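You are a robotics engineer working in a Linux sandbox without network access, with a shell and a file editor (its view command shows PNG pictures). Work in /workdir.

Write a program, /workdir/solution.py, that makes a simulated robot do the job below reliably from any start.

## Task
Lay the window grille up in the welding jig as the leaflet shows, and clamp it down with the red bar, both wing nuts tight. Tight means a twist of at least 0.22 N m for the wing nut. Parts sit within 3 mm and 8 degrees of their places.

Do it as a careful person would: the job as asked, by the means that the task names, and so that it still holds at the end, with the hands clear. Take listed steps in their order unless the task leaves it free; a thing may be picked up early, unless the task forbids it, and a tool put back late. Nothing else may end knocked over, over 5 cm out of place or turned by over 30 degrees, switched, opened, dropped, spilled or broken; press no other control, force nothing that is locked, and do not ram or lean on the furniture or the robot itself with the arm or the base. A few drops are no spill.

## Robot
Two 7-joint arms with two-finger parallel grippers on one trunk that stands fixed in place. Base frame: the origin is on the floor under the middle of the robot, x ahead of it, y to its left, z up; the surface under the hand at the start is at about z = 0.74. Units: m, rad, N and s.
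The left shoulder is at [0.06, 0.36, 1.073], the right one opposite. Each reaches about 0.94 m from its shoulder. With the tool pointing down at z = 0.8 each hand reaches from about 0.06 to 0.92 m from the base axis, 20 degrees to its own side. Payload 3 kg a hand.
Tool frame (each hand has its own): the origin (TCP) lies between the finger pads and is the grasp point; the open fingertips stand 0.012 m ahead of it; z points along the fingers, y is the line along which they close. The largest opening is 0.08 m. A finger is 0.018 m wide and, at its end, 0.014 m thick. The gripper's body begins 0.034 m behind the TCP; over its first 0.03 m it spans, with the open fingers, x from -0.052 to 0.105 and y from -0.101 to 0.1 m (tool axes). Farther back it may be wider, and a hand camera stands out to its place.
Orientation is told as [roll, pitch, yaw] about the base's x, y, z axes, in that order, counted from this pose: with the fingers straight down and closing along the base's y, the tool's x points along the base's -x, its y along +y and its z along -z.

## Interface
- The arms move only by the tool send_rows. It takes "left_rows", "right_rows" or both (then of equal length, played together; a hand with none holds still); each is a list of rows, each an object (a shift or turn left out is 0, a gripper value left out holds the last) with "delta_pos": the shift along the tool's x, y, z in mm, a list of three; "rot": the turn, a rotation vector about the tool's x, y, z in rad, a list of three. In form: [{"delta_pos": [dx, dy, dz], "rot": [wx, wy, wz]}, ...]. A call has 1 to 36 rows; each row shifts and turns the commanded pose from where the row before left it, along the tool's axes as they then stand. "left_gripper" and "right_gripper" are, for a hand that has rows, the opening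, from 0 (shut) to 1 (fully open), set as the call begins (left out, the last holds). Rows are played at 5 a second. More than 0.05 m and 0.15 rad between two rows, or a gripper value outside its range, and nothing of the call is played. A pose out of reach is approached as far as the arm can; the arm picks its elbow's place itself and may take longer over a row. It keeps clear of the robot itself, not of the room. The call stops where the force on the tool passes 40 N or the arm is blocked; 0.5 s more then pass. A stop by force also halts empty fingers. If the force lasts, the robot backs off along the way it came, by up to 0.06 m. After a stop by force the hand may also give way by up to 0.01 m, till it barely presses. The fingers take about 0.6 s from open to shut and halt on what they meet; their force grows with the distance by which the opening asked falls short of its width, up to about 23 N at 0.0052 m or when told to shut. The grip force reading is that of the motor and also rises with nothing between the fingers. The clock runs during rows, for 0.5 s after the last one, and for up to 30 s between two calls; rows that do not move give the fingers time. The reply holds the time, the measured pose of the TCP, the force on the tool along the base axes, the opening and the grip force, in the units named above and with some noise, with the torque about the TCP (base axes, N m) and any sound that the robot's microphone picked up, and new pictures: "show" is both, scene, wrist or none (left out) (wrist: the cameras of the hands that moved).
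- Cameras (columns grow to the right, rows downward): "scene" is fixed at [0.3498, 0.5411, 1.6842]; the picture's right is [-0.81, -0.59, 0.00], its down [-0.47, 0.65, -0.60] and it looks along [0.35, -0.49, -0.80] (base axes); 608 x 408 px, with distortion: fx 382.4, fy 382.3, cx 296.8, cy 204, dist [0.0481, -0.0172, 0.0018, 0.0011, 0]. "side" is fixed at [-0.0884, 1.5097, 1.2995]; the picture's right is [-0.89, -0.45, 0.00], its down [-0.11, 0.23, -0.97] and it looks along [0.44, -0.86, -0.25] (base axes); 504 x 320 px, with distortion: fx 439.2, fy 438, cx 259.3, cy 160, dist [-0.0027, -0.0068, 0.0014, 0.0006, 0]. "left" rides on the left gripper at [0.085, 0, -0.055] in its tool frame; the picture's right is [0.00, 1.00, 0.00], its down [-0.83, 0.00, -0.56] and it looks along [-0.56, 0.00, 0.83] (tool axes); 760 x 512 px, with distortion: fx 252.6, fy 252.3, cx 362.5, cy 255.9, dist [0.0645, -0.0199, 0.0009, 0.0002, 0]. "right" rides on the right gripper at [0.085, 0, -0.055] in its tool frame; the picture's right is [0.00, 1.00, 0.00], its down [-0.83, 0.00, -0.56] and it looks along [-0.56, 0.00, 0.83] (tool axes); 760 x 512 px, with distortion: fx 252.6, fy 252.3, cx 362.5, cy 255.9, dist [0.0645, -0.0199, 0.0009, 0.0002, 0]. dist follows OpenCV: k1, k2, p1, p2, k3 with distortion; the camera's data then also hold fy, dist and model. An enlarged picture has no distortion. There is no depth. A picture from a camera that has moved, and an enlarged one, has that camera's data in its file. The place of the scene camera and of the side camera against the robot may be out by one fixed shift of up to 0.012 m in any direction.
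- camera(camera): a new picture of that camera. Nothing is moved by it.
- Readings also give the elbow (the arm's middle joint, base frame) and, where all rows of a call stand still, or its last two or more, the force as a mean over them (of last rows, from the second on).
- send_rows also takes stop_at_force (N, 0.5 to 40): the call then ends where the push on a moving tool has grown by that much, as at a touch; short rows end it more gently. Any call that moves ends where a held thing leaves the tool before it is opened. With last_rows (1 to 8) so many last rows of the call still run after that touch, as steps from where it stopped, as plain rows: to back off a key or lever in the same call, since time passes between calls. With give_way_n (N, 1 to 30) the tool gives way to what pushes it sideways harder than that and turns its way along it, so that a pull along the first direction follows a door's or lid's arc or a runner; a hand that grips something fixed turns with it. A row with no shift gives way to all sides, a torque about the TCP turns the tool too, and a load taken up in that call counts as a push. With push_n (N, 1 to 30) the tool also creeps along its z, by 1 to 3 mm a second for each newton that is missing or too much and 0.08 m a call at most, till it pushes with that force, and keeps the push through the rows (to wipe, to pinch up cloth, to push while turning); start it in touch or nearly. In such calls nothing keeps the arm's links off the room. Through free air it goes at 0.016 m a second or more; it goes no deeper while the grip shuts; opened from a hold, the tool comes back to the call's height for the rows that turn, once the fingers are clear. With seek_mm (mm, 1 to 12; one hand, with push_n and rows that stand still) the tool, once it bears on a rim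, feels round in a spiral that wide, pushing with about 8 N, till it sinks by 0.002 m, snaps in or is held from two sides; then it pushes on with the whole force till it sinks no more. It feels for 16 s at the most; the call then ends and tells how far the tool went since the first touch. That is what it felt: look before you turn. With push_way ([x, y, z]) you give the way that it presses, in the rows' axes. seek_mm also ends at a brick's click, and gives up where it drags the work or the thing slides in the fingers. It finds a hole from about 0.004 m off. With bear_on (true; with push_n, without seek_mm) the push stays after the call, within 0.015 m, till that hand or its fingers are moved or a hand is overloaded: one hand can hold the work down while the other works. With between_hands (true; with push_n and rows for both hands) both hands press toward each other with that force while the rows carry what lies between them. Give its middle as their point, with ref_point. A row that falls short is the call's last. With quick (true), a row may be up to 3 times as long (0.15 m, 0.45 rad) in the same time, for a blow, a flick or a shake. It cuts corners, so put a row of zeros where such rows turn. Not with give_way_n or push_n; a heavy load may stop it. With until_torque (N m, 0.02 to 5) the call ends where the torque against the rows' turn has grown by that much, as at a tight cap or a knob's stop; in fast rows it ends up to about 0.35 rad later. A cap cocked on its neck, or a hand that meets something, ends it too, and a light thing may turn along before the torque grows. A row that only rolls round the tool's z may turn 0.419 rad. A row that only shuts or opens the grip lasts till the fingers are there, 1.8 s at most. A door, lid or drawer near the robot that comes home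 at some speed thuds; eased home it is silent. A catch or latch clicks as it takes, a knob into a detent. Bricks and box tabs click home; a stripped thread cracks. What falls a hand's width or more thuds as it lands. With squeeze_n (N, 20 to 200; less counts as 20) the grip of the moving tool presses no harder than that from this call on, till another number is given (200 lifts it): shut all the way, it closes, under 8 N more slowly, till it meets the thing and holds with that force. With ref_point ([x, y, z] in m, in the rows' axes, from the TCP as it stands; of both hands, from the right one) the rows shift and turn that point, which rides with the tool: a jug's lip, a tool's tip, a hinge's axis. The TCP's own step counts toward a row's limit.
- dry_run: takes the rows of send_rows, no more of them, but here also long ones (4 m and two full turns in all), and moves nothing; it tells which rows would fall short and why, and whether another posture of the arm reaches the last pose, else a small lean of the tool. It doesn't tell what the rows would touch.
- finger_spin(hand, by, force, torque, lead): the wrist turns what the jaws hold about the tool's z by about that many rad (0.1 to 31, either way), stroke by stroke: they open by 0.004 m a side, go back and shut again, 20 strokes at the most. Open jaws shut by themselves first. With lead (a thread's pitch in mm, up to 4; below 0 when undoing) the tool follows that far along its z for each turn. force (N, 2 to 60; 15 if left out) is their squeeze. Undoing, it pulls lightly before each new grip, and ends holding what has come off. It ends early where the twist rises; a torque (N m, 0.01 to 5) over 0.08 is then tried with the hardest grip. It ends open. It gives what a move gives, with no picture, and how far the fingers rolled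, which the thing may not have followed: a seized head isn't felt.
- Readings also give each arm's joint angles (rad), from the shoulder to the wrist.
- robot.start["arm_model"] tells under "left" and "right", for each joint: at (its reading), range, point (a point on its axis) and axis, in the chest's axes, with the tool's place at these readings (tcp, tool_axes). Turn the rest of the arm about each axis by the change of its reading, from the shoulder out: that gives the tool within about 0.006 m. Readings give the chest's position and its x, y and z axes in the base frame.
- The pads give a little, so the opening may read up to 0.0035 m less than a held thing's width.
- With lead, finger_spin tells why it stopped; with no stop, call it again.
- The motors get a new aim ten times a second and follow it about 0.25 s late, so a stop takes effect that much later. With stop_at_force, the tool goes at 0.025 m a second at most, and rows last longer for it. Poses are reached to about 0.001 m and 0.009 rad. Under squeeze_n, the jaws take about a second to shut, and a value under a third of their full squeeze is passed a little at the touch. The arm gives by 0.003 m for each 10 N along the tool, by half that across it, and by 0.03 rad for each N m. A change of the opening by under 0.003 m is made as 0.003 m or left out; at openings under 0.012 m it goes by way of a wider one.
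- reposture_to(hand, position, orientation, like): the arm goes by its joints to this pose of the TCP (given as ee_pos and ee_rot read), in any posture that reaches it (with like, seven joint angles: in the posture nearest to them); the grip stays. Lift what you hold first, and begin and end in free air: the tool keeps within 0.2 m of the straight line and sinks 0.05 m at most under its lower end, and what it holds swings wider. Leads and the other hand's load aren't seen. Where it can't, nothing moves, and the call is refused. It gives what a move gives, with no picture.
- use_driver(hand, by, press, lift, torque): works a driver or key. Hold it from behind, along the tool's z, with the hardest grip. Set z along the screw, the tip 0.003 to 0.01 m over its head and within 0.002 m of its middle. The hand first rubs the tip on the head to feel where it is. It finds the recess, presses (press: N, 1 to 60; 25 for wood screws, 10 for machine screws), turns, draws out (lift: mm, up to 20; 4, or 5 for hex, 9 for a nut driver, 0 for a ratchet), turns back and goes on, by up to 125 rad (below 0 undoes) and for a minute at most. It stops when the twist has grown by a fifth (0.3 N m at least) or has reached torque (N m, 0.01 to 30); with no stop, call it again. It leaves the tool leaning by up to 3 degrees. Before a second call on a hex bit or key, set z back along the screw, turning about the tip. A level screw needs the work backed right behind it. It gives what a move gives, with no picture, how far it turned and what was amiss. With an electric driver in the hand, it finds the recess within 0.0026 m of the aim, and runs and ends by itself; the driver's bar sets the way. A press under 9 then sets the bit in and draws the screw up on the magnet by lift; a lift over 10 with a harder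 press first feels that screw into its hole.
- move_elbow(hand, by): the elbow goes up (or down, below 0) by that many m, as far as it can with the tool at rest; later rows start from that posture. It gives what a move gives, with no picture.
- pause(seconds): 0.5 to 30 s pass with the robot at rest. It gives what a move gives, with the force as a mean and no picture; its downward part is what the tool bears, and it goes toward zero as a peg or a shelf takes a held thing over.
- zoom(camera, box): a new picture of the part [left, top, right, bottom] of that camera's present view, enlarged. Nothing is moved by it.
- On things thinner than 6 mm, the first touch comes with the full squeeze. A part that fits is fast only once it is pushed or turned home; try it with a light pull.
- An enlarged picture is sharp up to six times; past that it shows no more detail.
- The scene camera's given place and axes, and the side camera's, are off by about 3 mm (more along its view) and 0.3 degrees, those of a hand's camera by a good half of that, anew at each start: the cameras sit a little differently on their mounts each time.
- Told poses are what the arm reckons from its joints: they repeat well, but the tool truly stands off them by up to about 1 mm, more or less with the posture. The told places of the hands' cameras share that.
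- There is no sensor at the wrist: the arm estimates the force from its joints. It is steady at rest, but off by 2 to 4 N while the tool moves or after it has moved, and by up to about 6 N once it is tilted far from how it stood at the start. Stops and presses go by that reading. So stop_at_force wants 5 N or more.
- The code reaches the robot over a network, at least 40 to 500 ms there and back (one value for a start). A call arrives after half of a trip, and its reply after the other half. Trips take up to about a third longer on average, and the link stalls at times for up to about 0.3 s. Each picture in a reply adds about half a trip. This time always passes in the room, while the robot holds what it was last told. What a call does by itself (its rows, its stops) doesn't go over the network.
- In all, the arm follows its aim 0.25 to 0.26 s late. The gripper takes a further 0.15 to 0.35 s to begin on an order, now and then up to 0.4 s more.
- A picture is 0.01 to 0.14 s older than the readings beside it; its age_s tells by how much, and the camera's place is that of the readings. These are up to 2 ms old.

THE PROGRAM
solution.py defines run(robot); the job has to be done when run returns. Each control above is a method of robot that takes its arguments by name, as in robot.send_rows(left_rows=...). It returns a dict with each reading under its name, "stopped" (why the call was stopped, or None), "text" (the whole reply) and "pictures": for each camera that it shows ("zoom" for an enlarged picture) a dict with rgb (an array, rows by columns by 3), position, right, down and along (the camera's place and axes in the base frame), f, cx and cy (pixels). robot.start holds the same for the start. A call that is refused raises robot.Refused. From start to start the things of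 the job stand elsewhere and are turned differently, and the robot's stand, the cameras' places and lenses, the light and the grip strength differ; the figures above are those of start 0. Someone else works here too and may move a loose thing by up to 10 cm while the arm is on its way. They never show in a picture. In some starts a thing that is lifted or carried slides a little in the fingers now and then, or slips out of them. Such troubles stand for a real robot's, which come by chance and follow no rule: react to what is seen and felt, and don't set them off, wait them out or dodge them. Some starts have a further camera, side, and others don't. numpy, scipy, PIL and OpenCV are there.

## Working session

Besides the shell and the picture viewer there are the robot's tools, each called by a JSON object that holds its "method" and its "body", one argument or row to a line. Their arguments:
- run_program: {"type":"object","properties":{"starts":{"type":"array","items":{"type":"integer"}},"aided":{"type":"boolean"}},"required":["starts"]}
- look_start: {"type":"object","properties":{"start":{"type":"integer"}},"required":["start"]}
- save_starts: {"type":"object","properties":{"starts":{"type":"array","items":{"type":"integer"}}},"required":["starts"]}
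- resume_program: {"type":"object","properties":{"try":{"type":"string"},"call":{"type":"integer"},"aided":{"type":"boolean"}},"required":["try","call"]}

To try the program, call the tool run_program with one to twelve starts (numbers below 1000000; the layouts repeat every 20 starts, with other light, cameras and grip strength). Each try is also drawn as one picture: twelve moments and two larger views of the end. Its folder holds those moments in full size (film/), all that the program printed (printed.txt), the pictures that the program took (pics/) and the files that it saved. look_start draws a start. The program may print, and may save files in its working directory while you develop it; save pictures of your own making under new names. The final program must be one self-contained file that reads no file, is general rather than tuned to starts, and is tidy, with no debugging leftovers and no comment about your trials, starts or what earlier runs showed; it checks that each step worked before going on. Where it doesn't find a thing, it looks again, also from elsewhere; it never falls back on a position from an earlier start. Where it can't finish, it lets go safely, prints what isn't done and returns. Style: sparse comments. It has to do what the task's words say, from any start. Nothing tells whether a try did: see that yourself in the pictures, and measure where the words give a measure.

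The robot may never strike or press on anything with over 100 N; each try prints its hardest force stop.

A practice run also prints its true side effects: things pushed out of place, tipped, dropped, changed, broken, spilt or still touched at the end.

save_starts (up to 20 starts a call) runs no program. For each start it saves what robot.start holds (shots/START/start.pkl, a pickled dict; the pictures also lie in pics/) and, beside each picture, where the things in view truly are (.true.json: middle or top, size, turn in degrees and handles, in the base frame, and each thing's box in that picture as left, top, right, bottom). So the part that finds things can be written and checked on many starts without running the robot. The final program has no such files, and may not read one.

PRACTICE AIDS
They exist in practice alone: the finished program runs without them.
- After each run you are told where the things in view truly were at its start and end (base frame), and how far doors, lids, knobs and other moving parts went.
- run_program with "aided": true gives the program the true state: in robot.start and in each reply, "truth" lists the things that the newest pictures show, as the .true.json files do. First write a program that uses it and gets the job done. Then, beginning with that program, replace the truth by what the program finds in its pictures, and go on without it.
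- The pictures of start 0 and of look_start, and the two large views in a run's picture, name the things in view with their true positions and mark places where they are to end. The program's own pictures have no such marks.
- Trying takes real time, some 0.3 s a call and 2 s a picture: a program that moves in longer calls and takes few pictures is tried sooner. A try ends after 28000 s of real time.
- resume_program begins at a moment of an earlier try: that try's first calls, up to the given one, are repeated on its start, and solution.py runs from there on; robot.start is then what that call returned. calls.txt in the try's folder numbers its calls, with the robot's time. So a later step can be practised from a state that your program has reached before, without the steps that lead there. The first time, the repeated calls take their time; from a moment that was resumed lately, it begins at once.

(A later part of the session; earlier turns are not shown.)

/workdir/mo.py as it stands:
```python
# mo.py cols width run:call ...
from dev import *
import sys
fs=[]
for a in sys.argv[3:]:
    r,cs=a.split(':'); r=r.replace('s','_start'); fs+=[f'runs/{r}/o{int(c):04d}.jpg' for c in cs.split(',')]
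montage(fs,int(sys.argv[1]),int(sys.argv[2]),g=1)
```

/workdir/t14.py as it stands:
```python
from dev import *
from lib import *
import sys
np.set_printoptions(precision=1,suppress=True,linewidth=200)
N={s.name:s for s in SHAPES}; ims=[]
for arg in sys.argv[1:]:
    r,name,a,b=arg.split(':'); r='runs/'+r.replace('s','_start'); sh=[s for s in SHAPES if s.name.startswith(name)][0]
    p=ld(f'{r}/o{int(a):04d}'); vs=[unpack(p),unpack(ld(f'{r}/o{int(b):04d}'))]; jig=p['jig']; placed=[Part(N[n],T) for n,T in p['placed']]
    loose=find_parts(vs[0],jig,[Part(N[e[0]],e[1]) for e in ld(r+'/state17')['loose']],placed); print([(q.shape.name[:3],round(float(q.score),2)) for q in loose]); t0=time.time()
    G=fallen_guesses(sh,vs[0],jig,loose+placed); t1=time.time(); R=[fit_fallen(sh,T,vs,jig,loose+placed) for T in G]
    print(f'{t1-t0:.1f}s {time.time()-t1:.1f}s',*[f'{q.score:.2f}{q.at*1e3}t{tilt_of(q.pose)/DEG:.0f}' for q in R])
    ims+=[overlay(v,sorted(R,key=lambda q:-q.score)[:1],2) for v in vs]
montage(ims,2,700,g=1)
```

View /workdir/v/a.png

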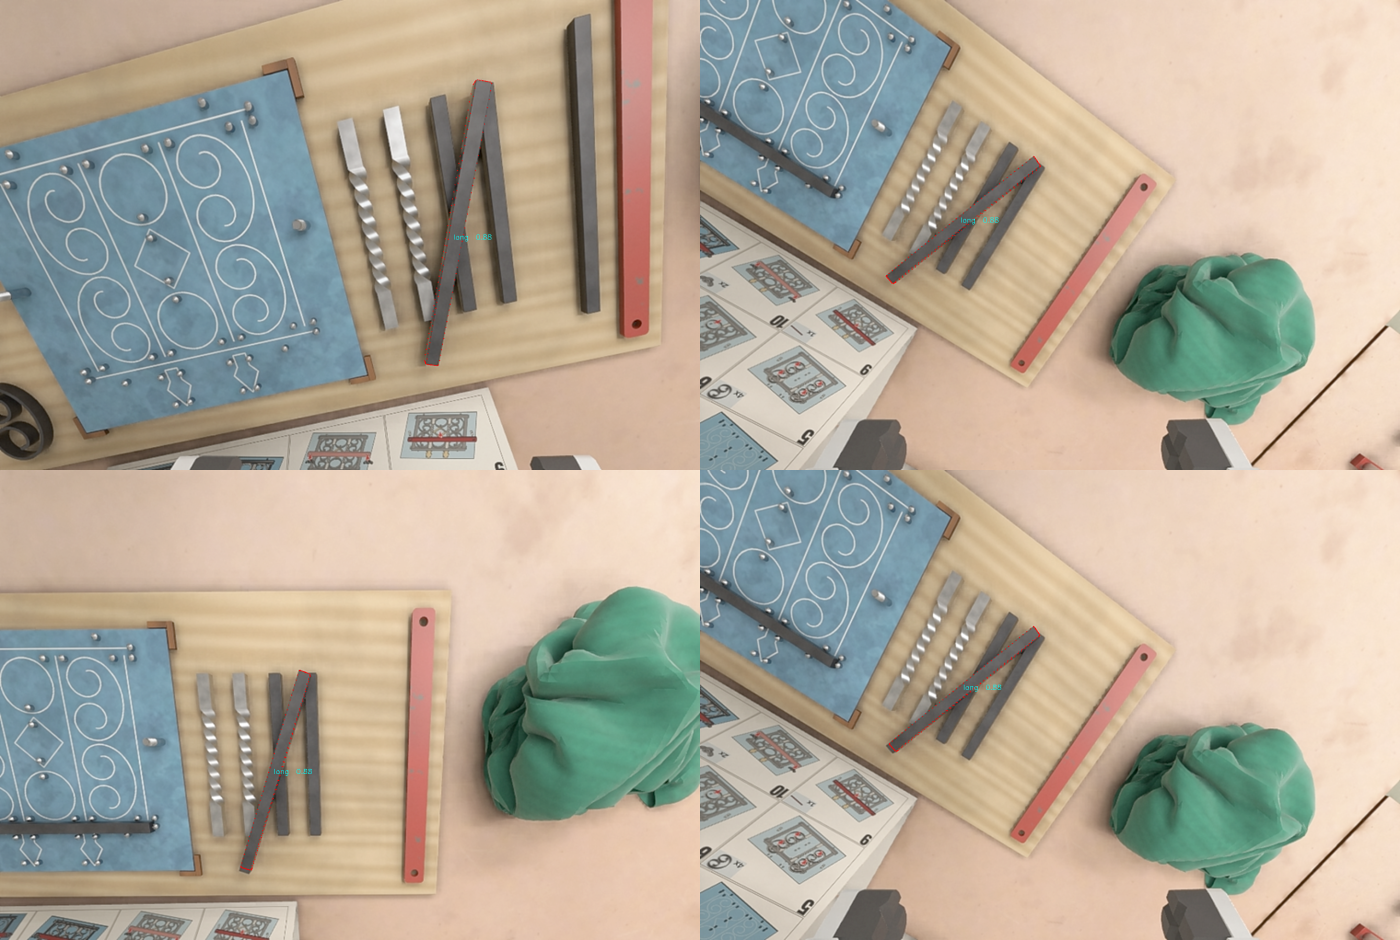

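```bash
cd /workdir
python mo.py 3 520 031s112:382,718,733 2>&1 | tail -1; ls runs/031_start112/o07[1-3]*.pkl runs/031_start112/o04[34]*.pkl | sed 's/.*o0//' | tr '\n' ' '
```

```text
430.pkl 432.pkl 434.pkl 436.pkl 438.pkl 440.pkl 442.pkl 444.pkl 710.pkl 718.pkl 720.pkl 722.pkl 725.pkl 727.pkl 729.pkl 731.pkl 733.pkl 735.pkl 738.pkl 
```

View /workdir/v/a.png

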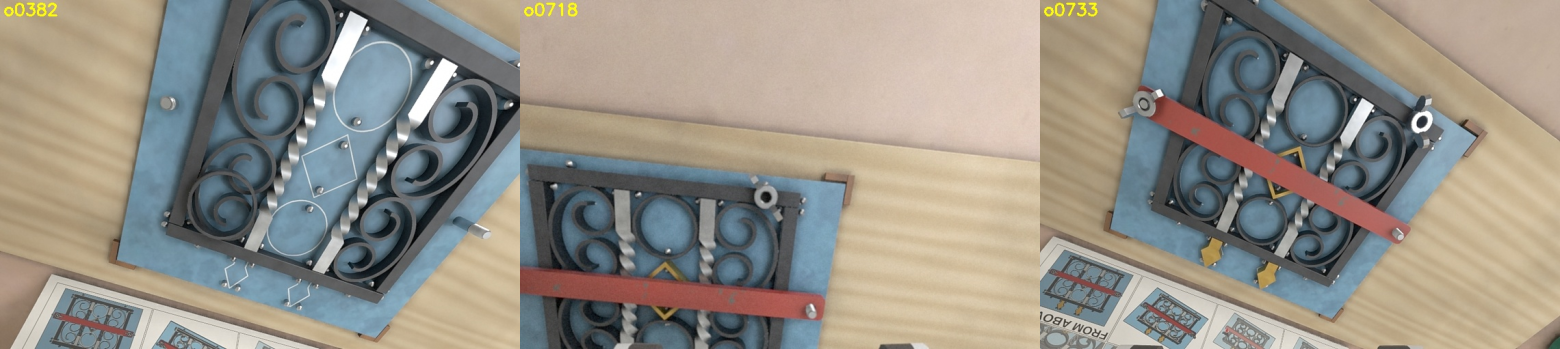

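```bash
cd /workdir; wc -l src/*.py; ls runs | tail -5
```

```text
   306 src/10_shapes.py
   161 src/20_vision.py
   477 src/25_detect.py
   213 src/30_arm.py
   360 src/40_plan.py
   613 src/50_job.py
  2130 total
030_start108
030_start110
030_start111
031_start112
031_start118
```

```bash
cd /workdir; cat src/50_job.py | head -520
```

```text
# ---------------------------------------------------------------- the job

NUT_OPENING, TWIST = 54 * MM, 0.6
ELBOW_RADIUS, HEADROOM, SEAT_TOLERANCE = 0.115, 9 * MM, 2.3 * MM


class Mishap(Exception):
    """A step went wrong; the part is looked for again near this spot."""

    def __init__(self, what, spot=None):
        super().__init__(what)
        self.spot = spot


class Unfinished(Exception):
    pass


class Job:
    SURVEY = [(0, 0.33, 0.42), (-0.17, -0.31, 0.33), (0.08, -0.33, 0.33)]
    SEARCH = [(x, y, 0.3) for y in (0, -0.23, -0.45, 0.27, 0.54) for x in (0.03, -0.22)]

    def __init__(self, robot):
        self.robot = robot
        self.arms = [Arm(robot, 'left'), Arm(robot, 'right')]
        self.jig = None
        self.loose, self.placed, self.cloth = [], [], np.zeros((0, 3))
        self.failures, self.headroom = [], HEADROOM

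    # -- moving about

    def room(self, without=()):
        obstacles = [apply(p.pose, p.shape.skin) for p in self.loose + self.placed if p not in without]
        return Room(self.jig, self.cloth, obstacles, self.failures)

    def other(self, arm):
        return self.arms[arm is self.arms[0]]

    def nearer(self, spot):
        return self.arms[int(spot[1] < 0)]

    def park(self, arm):
        rest = tool_at((0.48, self.jig[1, 3] + 0.44 * arm.side, self.jig[2, 3] + 0.2))
        if norm(arm.tool[:3, 3] - rest[:3, 3]) > 0.03:
            self.travel(arm, rest, alone=False)

    def travel(self, arm, goal, opening=None, alone=True):
        """Moves over everything on the table, as low as that allows."""
        if alone:
            self.park(self.other(arm))
        room, routes = self.room(), []
        points = np.vstack([finger_skin(arm.width)[::4], finger_skin(opening or arm.width)[::4], HAND_SKIN]
                           + ([apply(arm.load.pose, arm.load.shape.skin[::11])] if arm.load else []))
        for retreat in (0, 0.07, 0.15):
            ends = [arm.tool] + [moved(T, retreat * self.inward(T)) for T in (arm.tool, goal)] + [goal]
            level = [raised(T, self.jig[2, 3] - T[2, 3]) for T in ends]
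            swept = [apply(T, points) for T in arm.path(level[1:], 0.06, level[0])]
            depths = np.array([max(room.depth(q, wide=True), room.cloth_depth(q)) for q in swept])
            height = self.jig[2, 3] + self.headroom + depths[depths < 1].max(initial=0)
            ends = [raised(T, max(height - T[2, 3], 0)) for T in ends]
            strained = np.isinf(strain(arm, np.array(arm.path(ends[1:], 0.06, ends[0]))))
            routes.append((height + 0.2 * retreat + 0.02 * (depths > 1).sum() + 0.005 * strained.sum(), ends))
        route = min(routes, key=lambda r: r[0])[1] + [goal]
        self.mind_elbow(arm, route)
        self.move(arm, *route, speed=0.12 if arm.load else 0.22, opening=opening)

    def inward(self, T):
        """The way from the leaflet and the walls into the open."""
        x, y, _ = apply(inv(self.jig), T[:3, 3])
        return self.jig[:3, :3] @ [-float(x > -0.05), 0.7 * float(y < SIDE_WALL + 0.2), 0]

    def mind_elbow(self, arm, route):
        """Changes posture first if on this route the elbow would near the wall or the joints would wind up."""
        lifted = raised(route[0], 0.04)
        path = arm.path(route, 0.2, lifted)

        def cost(start):
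            angles, joints = arm.linkage.follow(start, path)
            spare = apply(inv(self.jig), joints[:, 3])[:, 1].min() - SIDE_WALL - ELBOW_RADIUS
            beyond = np.abs(angles - np.clip(angles, *arm.linkage.limits.T)).max()
            return (max(-spare, 0) / (5 * MM) + 10 * beyond + np.abs(angles[:, 2]).max() ** 2
                    + 0.3 * np.abs(start - arm.angles).max())

        best = min(arm.postures(lifted), key=cost)
        if cost(best) < cost(arm.angles) - 0.5:
            self.move(arm, lifted, speed=0.12)
            arm.reposture(best)
            route[0] = lifted

    def stand_at(self, arm, T):
        """Brings the open hand to a pose for looking, or as near to it as there is room."""
        room = self.room()
        poses = [moved(T, self.inward(T) * back) for back in np.arange(0, 0.25, 0.01)]
        self.travel(arm, next((U for U in poses if room.rise(U, FULL_OPENING) < 0), poses[-1]), FULL_OPENING)

    def move(self, arm, *goals, **options):
        """Moves through free air; anything that ends the move early is a mishap."""
        done = arm.go(*goals, **options)
        self.check_load(arm)
        if not done and norm(arm.tool[:3, 3] - goals[-1][:3, 3]) > 4 * MM:
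            self.headroom = min(self.headroom + 0.02, 0.07) if arm.reply['stopped'] else HEADROOM
            raise Mishap(f'the {arm.name} arm was stopped on its way', arm.tool[:3, 3])

    @staticmethod
    def check_load(arm):
        if arm.load and (arm.width < 0.4 * MM or 'left the tool' in (arm.reply['stopped'] or '')):
            shape, arm.load = arm.load.shape, None
            raise Mishap(f'the {shape.name} slipped out of the fingers', arm.tool[:3, 3])

    # -- looking

    def find_jig(self):
        height = 0.756
        plate = plate_in([View(p) for p in self.robot.start['pictures'].values()], height, 4 * MM)
        guesses = ([plate[0]] if plate else []) + [np.array([0.65, y, height]) for y in (0, -0.25, 0.25)]
        for arm in self.arms[::-1]:
            for guess, yaw in itertools.product(guesses, (0.5, 0.2)):
                self.jig = flat(*guess) if arm is self.arms[1] else self.jig
                self.travel(arm, arm.vantage(guess, 0.3, -arm.side * yaw), FULL_OPENING)
                calibrated = arm.calibrate()
                view = arm.look(guess + lattice((-0.17, 0.17), (-0.18, 0.18), [0]))
                plate = plate_in([view], height, MM)
                seen = plate and fit_jig(view, *plate)
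                if seen and seen.score > 0.7 and (calibrated or yaw < 0.5):
                    break
            else:
                raise Unfinished('the jig was not found')
            if arm is self.arms[1]:
                self.jig, guesses = seen.pose, [seen.pose[:3, 3]]
            arm.correct(view, seen.pose @ inv(self.jig))
            arm.border = self.jig[1, 3] - 0.2 * arm.side

    def observe(self, spot, distance, yaw=0.0):
        """Looks down on a spot and updates the list of loose parts."""
        spot = np.r_[spot[:2], self.jig[2, 3]]
        arm = self.nearer(spot)
        self.stand_at(arm, arm.vantage(spot, distance, yaw + arm.bearing(spot)))
        view = arm.look(spot + lattice((-0.55, 0.55), (-0.6, 0.6), [0]) * distance)
        found = find_parts(view, self.jig, self.loose, self.placed, [s for s in SHAPES if self.wanted(s)])
        for old in self.loose:
            own = apply(old.pose, old.shape.sparse)
            rivals = [p for p in found if (p.distance(own) < 3 * MM).mean() > 0.2]
            aside = view.shows(view.project(own)).mean() < 0.95 or norm(old.at - spot) > 0.6 * distance
            if aside and all(p.merit < old.merit for p in rivals):
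                found = [p for p in found if p not in rivals] + [old]
        self.loose = [p for shape in SHAPES for p in sorted((p for p in found if p.shape is shape),
                                                            key=lambda p: -p.merit)[:self.wanted(shape)]]
        cloth = cloth_in(view, self.jig)
        self.cloth = max(self.cloth, cloth, key=len)
        return view

    def wanted(self, shape):
        return len(dict(LEAFLET)[shape]) - sum(p.shape is shape for p in self.placed)

    def missing(self, shape):
        return self.wanted(shape) - sum(p.shape is shape for p in self.loose)

    def look_for(self, shape, spot, distance, yaw):
        """Looks at a spot, and from a second side if a missing part may lie on other parts there."""
        view, arm = self.observe(spot, distance, yaw), self.nearer(spot)
        others = self.loose + self.placed
        guesses = fallen_guesses(shape, view, self.jig, others) if self.missing(shape) else []
        if guesses:
            spot = np.r_[spot[:2], self.jig[2, 3]]
            self.stand_at(arm, arm.vantage(spot, distance, yaw + arm.bearing(spot) + arm.side * 60 * DEG, 30))
            views = [view, arm.look([T[:3, 3] for T in guesses], shape.radius + 0.03)]
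            part = max((fit_fallen(shape, T, views, self.jig, others) for T in guesses), key=lambda p: p.score)
            if part.score > 0.62:
                self.loose.append(part)

    def search(self, shape):
        for x, y, distance, yaw in [(*tile, yaw) for yaw in (0, 0.6) for tile in self.SURVEY + self.SEARCH]:
            self.look_for(shape, apply(self.jig, (x, y, 0)), distance, yaw)
            if not self.missing(shape):
                return
        raise Unfinished(f'a {shape.name} was not found')

    def register(self, arm, view, *parts):
        """Corrects the arm's idea of where it is by what the view shows of the jig."""
        high = [p for p in self.placed if p.shape in (CLAMP, NUT)]
        hidden = view.hidden | view.cover([(p.shape.prisms, p.pose) for p in (*parts, *high)], 4)
        covered = hidden | view.cover([(p.shape.prisms, p.pose) for p in self.placed] + [(POSTS, self.jig)], 4)
        shown = view.shows(view.project(apply(self.jig, DRAWING.points)), covered)
        points, tangents = [DRAWING.points[shown]], [DRAWING.tangents[shown]]
        for part in self.placed:
            shape, T = part.shape, inv(self.jig) @ part.pose
            top = (shape.points[:, 2] > 5 * MM) & view.shows(view.project(apply(part.pose, shape.points)), hidden)
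            points.append(apply(T, shape.points[top]))
            tangents.append(shape.tangents[top] @ T[:3, :3].T)
        marks = Marks(np.vstack(points), np.vstack(tangents), np.arange(sum(map(len, points))) < shown.sum())
        seen = fit(marks, self.jig, [view], (3, 3, 3, 0.03, 0.03, 0.3),
                   prior=moved(self.jig, turn=turn_between(np.eye(4), arm.frame)))
        if seen.score > 0.6 and seen.count > 40:
            arm.correct(view, seen.pose @ inv(self.jig))
        view.screens = list(self.placed)
        view.discount_glare()
        return seen

    def sight_load(self, arm):
        """Measures where the held part is against the jig."""
        load, shape = arm.load, arm.load.shape
        near = apply(load.pose, shape.points)
        view = arm.look(apply(arm.tool, near[np.abs(near[:, 0]) < 0.1]), 0.035)
        self.register(arm, view, Part(shape, arm.tool @ load.pose))
        steps = nudges((8 * MM, 17), (0, 1), (5 * MM, 11), (0, 1), (10 * MM / shape.radius, 15), (0, 1))
        seen = track(shape, arm.tool @ steps @ load.pose, view, (2, 2, 2, 2, 2, 2))
        if shape in BARS:
            level = track(shape, (arm.tool @ load.pose)[None], view, (2, 2, 0.05, 0.05, 0.05, 2))
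            seen = level if level.score > seen.score - 0.15 else seen
        found = with_end_found(shape, seen.pose, view) if shape in SQUARE_BARS else seen.pose
        if seen.score < 0.6 or found is None:
            raise Mishap(f'the {shape.name} does not lie in the fingers as it should')
        load.pose = inv(arm.tool) @ found

    # -- handling parts

    def pick(self, plan):
        arm, part, shape, askew = plan.arm, plan.part, plan.part.shape, pose(turn=(plan.askew, 0, 0))

        def before(height):
            T = part.pose @ askew @ plan.hold
            return moved(T, unit(UP - T[:3, 1] * T[2, 1]) * height)

        self.travel(arm, before(35 * MM), plan.opening)
        view = arm.look(apply(part.pose, shape.points), 15 * MM)
        if self.in_jig(part):
            self.register(arm, view, part)
        seen = find_again(part, view)
        if seen.score < (0.65 if self.failures else 0.77):
            self.failures.append(before(0))
            self.loose.remove(part)
            raise Mishap(f'the {shape.name} is not where it was', part.at)
        planned, part.pose = part.pose, seen.pose
        rise = max(self.room([part]).rise(before(0), plan.opening), 0)
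        if norm(turn_between(planned, part.pose)) > 8 * DEG or rise > 2 * MM:
            raise Mishap(f'the {shape.name} needs another grip')
        plan.hold = inv(part.pose @ askew) @ before(rise)
        self.failures.append(before(0))
        for aside in at_height([(0, 0), *circle(MM, n=3)], 0):
            self.move(arm, moved(before(17 * MM), aside), speed=0.05)
            arm.go(moved(before(0), aside), speed=0.025, stop_at_force=10)
            if arm.tool[2, 3] - before(0)[2, 3] < 2.5 * MM:
                break
        else:
            arm.go(before(25 * MM), speed=0.05)
            raise Mishap(f'the fingers met something beside the {shape.name}', part.at)
        arm.grip(0)
        self.loose.remove(part)
        arm.load = Part(shape, inv(arm.tool) @ part.pose @ askew)
        arm.load.pose[1, 3] = inv(plan.hold)[1, 3]
        if arm.width < 0.4 * MM or not -7.5 < arm.width / MM - plan.grip.width < 2.5:
            self.release(arm, plan.opening)
            raise Mishap(f'the grip on the {shape.name} failed', part.at)
        self.move(arm, before(14 * MM), speed=0.05)
        self.failures.pop()

    def release(self, arm, opening):
        arm.load = None
        arm.grip(opening)
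        arm.go(raised(arm.tool, 0.012), raised(arm.tool, 0.04), speed=0.05)

    def put_down(self, arm, goal):
        final, opening = goal @ inv(arm.load.pose), arm.width + 10 * MM
        final = raised(final, max(self.room().rise(final, opening), 0.5 * MM))
        self.travel(arm, raised(final, 15 * MM))
        arm.go(final, speed=0.025, stop_at_force=10)
        self.loose.append(Part(arm.load.shape, goal))
        self.release(arm, opening)

    def unload(self, arm):
        """Lays the held part on the table and returns where."""
        shape, spot = arm.load.shape, self.free_spot([arm.load])
        puts, goals = put_down_poses(shape, inv(arm.load.pose)[None], spot, self.jig)
        self.put_down(arm, goals[0, (strain(arm, puts) + awkwardness(shape, goals)).argmin()])
        return spot

    def shove(self, plan):
        """Slides a part that cannot be gripped where it lies into the open."""
        _, arm, part, start, end, from_above = plan
        shift = (end - start)[:3, 3]
        self.failures.append(start)
        self.travel(arm, raised(start, 0.025), 0)
        if from_above:
            arm.go(raised(start, -4 * MM), speed=0.01, stop_at_force=8)
            arm.go(moved(arm.tool, shift), speed=0.025, push_n=12, push_way=(-start[2, :3]).tolist())
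        elif arm.go(start, speed=0.025, stop_at_force=10):
            arm.go(end, moved(end, -unit(shift) * 5 * MM), speed=0.025, stop_at_force=15)
        self.move(arm, raised(arm.tool, 0.04), speed=0.05)
        self.observe(part.at + arm.tool[:3, 3] - start[:3, 3], 0.22 + part.shape.radius)

    def lower(self, arm, final, shallow):
        """Lowers the held part, circling for the way in. In a shallow grip it can catch on an edge unfelt."""
        for radius in (0, 1.3 * MM, 0.7 * MM, 2.1 * MM):
            if radius:
                pressed = raised(final, max(arm.tool[2, 3] - final[2, 3] - 0.7 * MM, 0.5 * MM))
                arm.go(*[moved(pressed, (*p, 0)) for p in circle(radius, n=12)], pressed, speed=0.01,
                       stop_at_force=25)
            arm.go(final, speed=0.01, stop_at_force=9)
            self.check_load(arm)
            if arm.tool[2, 3] - final[2, 3] < (3.2 if arm.load.shape is NUT else 2) * MM and (radius or not shallow):
                return True
        return False

    def heel_in(self, arm, goal):
        """Puts one end of a bar down between the rails, presses it against its rail and lowers the other end."""
        heel = np.sign(apply(inv(goal) @ arm.tool, CAMERA[:3, 3])[0]) * goal[:3, 0]
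        stages = [(-2.5, 20, 3), (-2.5, 11, 3), (1.3, 11, 3), (1.3, 6.5, 0), (0, 6.5, 0)]
        arm.go(*[moved(goal, (heel * along + UP * up) * MM, np.cross(UP, heel) * tilt * DEG) @ inv(arm.load.pose)
                 for along, up, tilt in stages], speed=0.01, stop_at_force=25)

    def lay(self, plan):
        """Brings the held part over its place, lines it up by sight and lowers it."""
        arm, shape = plan.arm, plan.part.shape
        rim = STUD_HEIGHT * MM if shape in (CLAMP, NUT) else 12 * MM
        hover = raised(plan.goal, self.jig[2, 3] + rim + 5 * MM - apply(plan.goal, shape.corners)[:, 2].min())
        shown = moved(hover, (-18 * MM * (shape is CLAMP), 0, 3 * MM))
        self.travel(arm, raised(shown, 4 * MM) @ inv(arm.load.pose))
        for _ in range(4):
            self.sight_load(arm)
            if max(gap(shape, arm.tool @ arm.load.pose, shown)) < 2.5 * MM:
                break
            self.move(arm, shown @ inv(arm.load.pose), speed=0.03)
        held = inv(arm.load.pose)
        off_rail = self.outward(plan.goal) * {RING: -1.8 * MM, SPEAR: 1.8 * MM}.get(shape, 0)
        rise = max(self.room().rise(plan.goal @ held, release_opening(plan.grip)), 0)
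        final = raised(plan.goal @ held, rise)
        self.move(arm, moved(hover, off_rail) @ held, speed=0.03)
        if shape is RING:
            return self.lower(arm, moved(final, off_rail), True) and arm.go(final, speed=0.01, stop_at_force=12)
        if shape in (PLAIN, TWISTED):
            self.heel_in(arm, plan.goal)
        if shape is SPEAR:
            over_pins = raised(plan.goal @ held, 9 * MM)
            arm.go(moved(over_pins, off_rail), over_pins, speed=0.01, stop_at_force=15)
        return self.lower(arm, final, rise > 2 * MM and shape not in BARS)

    def outward(self, place):
        return self.jig[:3, 0] * np.sign(place[0, 3] - self.jig[0, 3])

    def inspect(self, arm, shape, place):
        """Looks aslant at a place, in doubt from two sides. Returns the part there and how far off it is."""
        views = []
        for yaw in (-45, 25):
            self.stand_at(arm, arm.vantage(place[:3, 3], 0.24, arm.side * yaw * DEG, 34))
            views.append(arm.look(apply(place, shape.points), 0.025))
            self.register(arm, views[-1], Part(shape, place), Part(shape, raised(place, 6 * MM)))
            seen, offset = fit_seated(shape, place, views)
            if offset < SEAT_TOLERANCE and seen.score > 0.7:
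                break
        if seen.score < 0.55:
            raise Mishap(f'the {shape.name} is not seen in its place', place[:3, 3])
        return Part(shape, seen.pose, seen.score, views[0]), offset

    def nudge(self, arm, part, place):
        """Pushes a seated ring or scroll out against its rail, to leave room for the part that comes next to it."""
        out = self.outward(place)
        touch = apply(place, [0, -4 * MM * (part.shape is SCROLL), 3 * MM + FINGER_TIP])
        end = tool_at(touch - out * (part.shape.high[0] + FINGER_HALF_WIDTH - 0.7 * MM), yaw_of(self.jig))
        start = moved(end, -out * 8 * MM)
        self.travel(arm, raised(start, 15 * MM), 0)
        arm.go(start, end, start, speed=0.01, stop_at_force=12)
        self.move(arm, raised(start, 0.03), speed=0.05)

    def settle(self, arm, part):
        """Rubs on the higher end of a bar that hangs just above its place."""
        ends = apply(part.pose, part.shape.high * [[0.7, 0, 1], [-0.7, 0, 1]])
        touch = tool_at(ends[ends[:, 2].argmax()] + UP * FINGER_TIP, -arm.side * 45 * DEG)
        self.travel(arm, raised(touch, 8 * MM), 0)
        arm.go(raised(touch, -8 * MM), speed=0.01, stop_at_force=10)
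        arm.go(*[moved(arm.tool, (*p, 0)) for p in circle(1.5 * MM, n=12)], speed=0.01, push_n=10)
        self.move(arm, raised(touch, 0.03), speed=0.05)

    def confirm(self, arm, shape, place):
        """Counts the part as placed if it is seen to sit in its place."""
        part, offset = self.inspect(arm, shape, place)
        if shape is CLAMP and np.isinf(offset) and gap(shape, part.pose, place)[1] < 12 * MM:
            self.settle(arm, part)
            part, offset = self.inspect(arm, shape, place)
        inward = (place[:3, 3] - part.at) @ self.outward(place)
        beside = apply(self.jig, apply(inv(self.jig), place[:3, 3]) * [-1 if shape is SCROLL else 0, 1, 1])
        if (shape in (RING, SCROLL) and np.isfinite(offset) and inward > (0.8 if shape is RING else 1.3) * MM
                and all(norm(p.at - beside) > 0.01 for p in self.placed)):
            self.nudge(max(self.arms, key=lambda a: a.slack(tool_at(beside))), part, place)
            part, offset = self.inspect(arm, shape, place)
        if offset > SEAT_TOLERANCE:
            self.loose.append(part)
            raise Mishap(f'the {shape.name} does not sit in its place')
        self.placed.append(part)

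    def review(self):
        """Looks the whole grille over; a part that has come out of its place counts as loose again."""
        arm = self.nearer(self.jig[:3, 3])
        self.stand_at(arm, arm.vantage(self.jig[:3, 3], 0.3, -arm.side * 45 * DEG, 30))
        view = arm.look(np.vstack([apply(p.pose, p.shape.corners) for p in self.placed]), 0.01)
        self.register(arm, view)
        for part in list(self.placed):
            shape, top = part.shape, part.shape.points[:, 2] > 5 * MM
            seen = fit(Marks(shape.points[top], shape.tangents[top]), part.pose, [view], (1, 1, 0.05, 0.02, 0.02, 2),
                       (1.2, 0.8))
            if seen.score < 0.65 or gap(shape, seen.pose, part.pose)[0] > 2 * MM:
                self.placed.remove(part)
                place = min(self.open_places(), key=lambda step: norm(step[1][:3, 3] - part.at))[1]
                with contextlib.suppress(Mishap):
                    self.confirm(arm, shape, place)

    def sight_nut(self, arm, place):
        """The nut on the stud under the hand, or None."""
        view = arm.look([place[:3, 3]], 0.06)
        self.register(arm, view, *(Part(NUT, place @ S) for S in turns(12)))
        steps = nudges((MM, 3), (MM, 3), (5 * MM, 11), (0, 1), (0, 1), (90 * DEG, 46))
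        seen = track(NUT, raised(place, 3 * MM) @ steps, view, (0.2, 0.2, 2, 0.1, 0.1, 5))
        return Part(NUT, seen.pose, seen.score) if seen.score > 0.65 else None

    def run_down(self, arm, place):
        """Spins the held nut down to just above the clamp, which would tip under one tight nut alone."""
        arm.load, due = None, 2 * np.pi * THREAD_TRAVEL / THREAD_LEAD
        for _ in range(5):
            arm.read(self.robot.finger_spin(hand=arm.name, by=min(due, 17), lead=THREAD_LEAD / MM, torque=0.3))
            due -= arm.reply.get('fingers rolled', 0)
            if arm.reply['stopped'] or due < 0.5:
                break
        self.release(arm, NUT_OPENING)
        nut = self.sight_nut(arm, place)
        if not nut:
            raise Mishap('the wing nut is not on its stud', place[:3, 3])
        return nut

    def tighten(self, place):
        """Turns the nut by its hub, where the jaws cannot cam off the wings, until it resists."""
        arm = self.nearer(place[:3, 3] - self.jig[:3, 3])
        self.travel(arm, tool_at(place[:3, 3] + UP * 0.05, arm.middle_yaw(place)), NUT_OPENING)
        nut, stalls = self.sight_nut(arm, place), 0
        for _ in range(16):
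            if not nut:
                raise Unfinished('a wing nut is not on its stud')
            point = np.r_[place[:2, 3], max(nut.at[2], place[2, 3]) + 8.5 * MM]
            start = max((tool_at(point, yaw_of(nut.pose) + k * np.pi) for k in (0, 1)),
                        key=lambda T: arm.roll(T) * (arm.roll(T) < 145 * DEG) - 9 * (arm.roll(T) >= 145 * DEG))
            stroke = arm.roll(start) + 140 * DEG
            self.move(arm, raised(start, 0.03))
            arm.go(start, speed=0.025, stop_at_force=10)
            arm.grip(0)
            arm.go(moved(start, -UP * THREAD_LEAD * stroke / (2 * np.pi), -UP * stroke), until_torque=TWIST)
            resisted = 'torque' in (arm.reply['stopped'] or '')
            self.release(arm, NUT_OPENING)
            before, nut = nut, self.sight_nut(arm, place)
            if nut and resisted and abs(nut.pose[:3, 0] @ before.pose[:3, 1]) < 0.05 and nut.at[2] < place[2, 3] + 3 * MM:
                return
        raise Unfinished('a wing nut did not get tight')

    def free_spot(self, parts):
        """A spot for one of these parts on the bare table before the board, where both hands reach."""
        spots = apply(self.jig, lattice([BOARD[0, 0] - 0.075, BOARD[0, 0] - 0.11], np.arange(-0.2, 0.21, 0.02), [0]))
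        others = np.vstack([self.cloth, [self.jig[:3, 3]]] + [apply(p.pose, p.shape.sparse) for p in self.loose
                                                              if [p] != parts])
        clear = norm(spots[:, None, :2] - others[:, :2]).min(1) - parts[0].shape.radius
        return spots[(np.minimum(clear, 0.07) - 0.1 * np.abs(spots[:, 1]) + 0.1 * spots[:, 0]).argmax()]

    def direct(self, parts, place, allowance, gone=()):
        """The best plan straight to the place, unless it costs that much more than one with an ideal grip."""
        planner = functools.partial(plan_direct, place=place)
        room = self.room(without=self.loose)
        ideals = [planner(arm, Part(parts[0].shape, place), room, np.inf, ideal=True) for arm in self.arms]
        if not any(ideals):
            raise Unfinished(f'the place of a {parts[0].shape.name} cannot be reached')
        return best_plan(planner, self.arms, parts, lambda taken: self.room([*taken, *gone]),
                         min(plan.cost for plan in ideals if plan) + allowance)

    def detour(self, parts, place=None):
        """The best plan that moves one of these parts to where it is easier to take to the place."""
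        shape, spot, onward = parts[0].shape, self.free_spot(parts), [0]

        def best(candidates, costs, room_for):
            return best_plan(functools.partial(plan_fetch, spot=spot, onward=costs), self.arms, candidates, room_for)

        if place is not None and shape in (SCROLL, SPEAR):
            lying = [set_down(shape, pose(spot) @ S, self.jig) for S in turns(12)]
            plans = [self.direct([Part(shape, T)], place, 3, parts) for T in lying]
            onward = [plan.cost if plan else 12 for plan in plans]
        elif shape is NUT and tilt_of(parts[0].pose) > 60 * DEG:
            lying = [set_down(shape, pose(spot) @ S @ pose(-parts[0].at) @ parts[0].pose, self.jig) for S in turns(12)]
            plans = [best([Part(shape, T)], onward, lambda _: self.room(parts)) for T in lying]
            onward = [0.3 * plan.cost if plan else 6 for plan in plans]
        return best(parts, (onward + np.roll(onward, 1) + np.roll(onward, -1)) / 3, self.room)

    def fetch(self, parts, place=None):
        plan = self.detour(parts, place)
        if not plan or self.room().dent(plan.part.pose @ plan.hold) > SLIGHT_DENT:
            shoves = [s for part in parts for arm in self.arms for s in plan_shoves(arm, part, self.room([part]))]
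            if shoves:
                self.shove(min(shoves, key=lambda shove: shove.cost))
                return
        if not plan:
            raise Mishap(f'the {parts[0].shape.name} cannot be gripped', parts[0].at)
        self.pick(plan)
        self.put_down(plan.arm, plan.goal)
        self.observe(plan.goal[:3, 3], 0.2 + plan.part.shape.radius)

    def in_jig(self, part):
        return outside(PLATE, apply(inv(self.jig) @ part.pose, part.shape.sparse)).min() < -5 * MM

    def on_top(self, part):
        q = apply(inv(self.jig) @ part.pose, part.shape.sparse)
        return self.in_jig(part) or q[:, 2].mean() > BOARD_TOP + 11 * MM

    def attempt(self, shape, place, patient):
        """Brings a part one step nearer to this place; returns whether it lies there now."""
        if self.missing(shape):
            self.search(shape)
        strays = [p for p in self.loose if p.shape is not shape and p.score > 0.75 and self.in_jig(p)]
        if strays:
            self.fetch(strays[:1])
            return False
        parts = [p for p in self.loose if p.shape is shape]
        parts = [p for p in parts if self.on_top(p)] or parts
        for part in parts:
            if shape is not NUT and norm(part.at - place[:3, 3]) < 1.5 * MM and tilt_of(part.pose) < DEG:
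                self.loose.remove(part)
```

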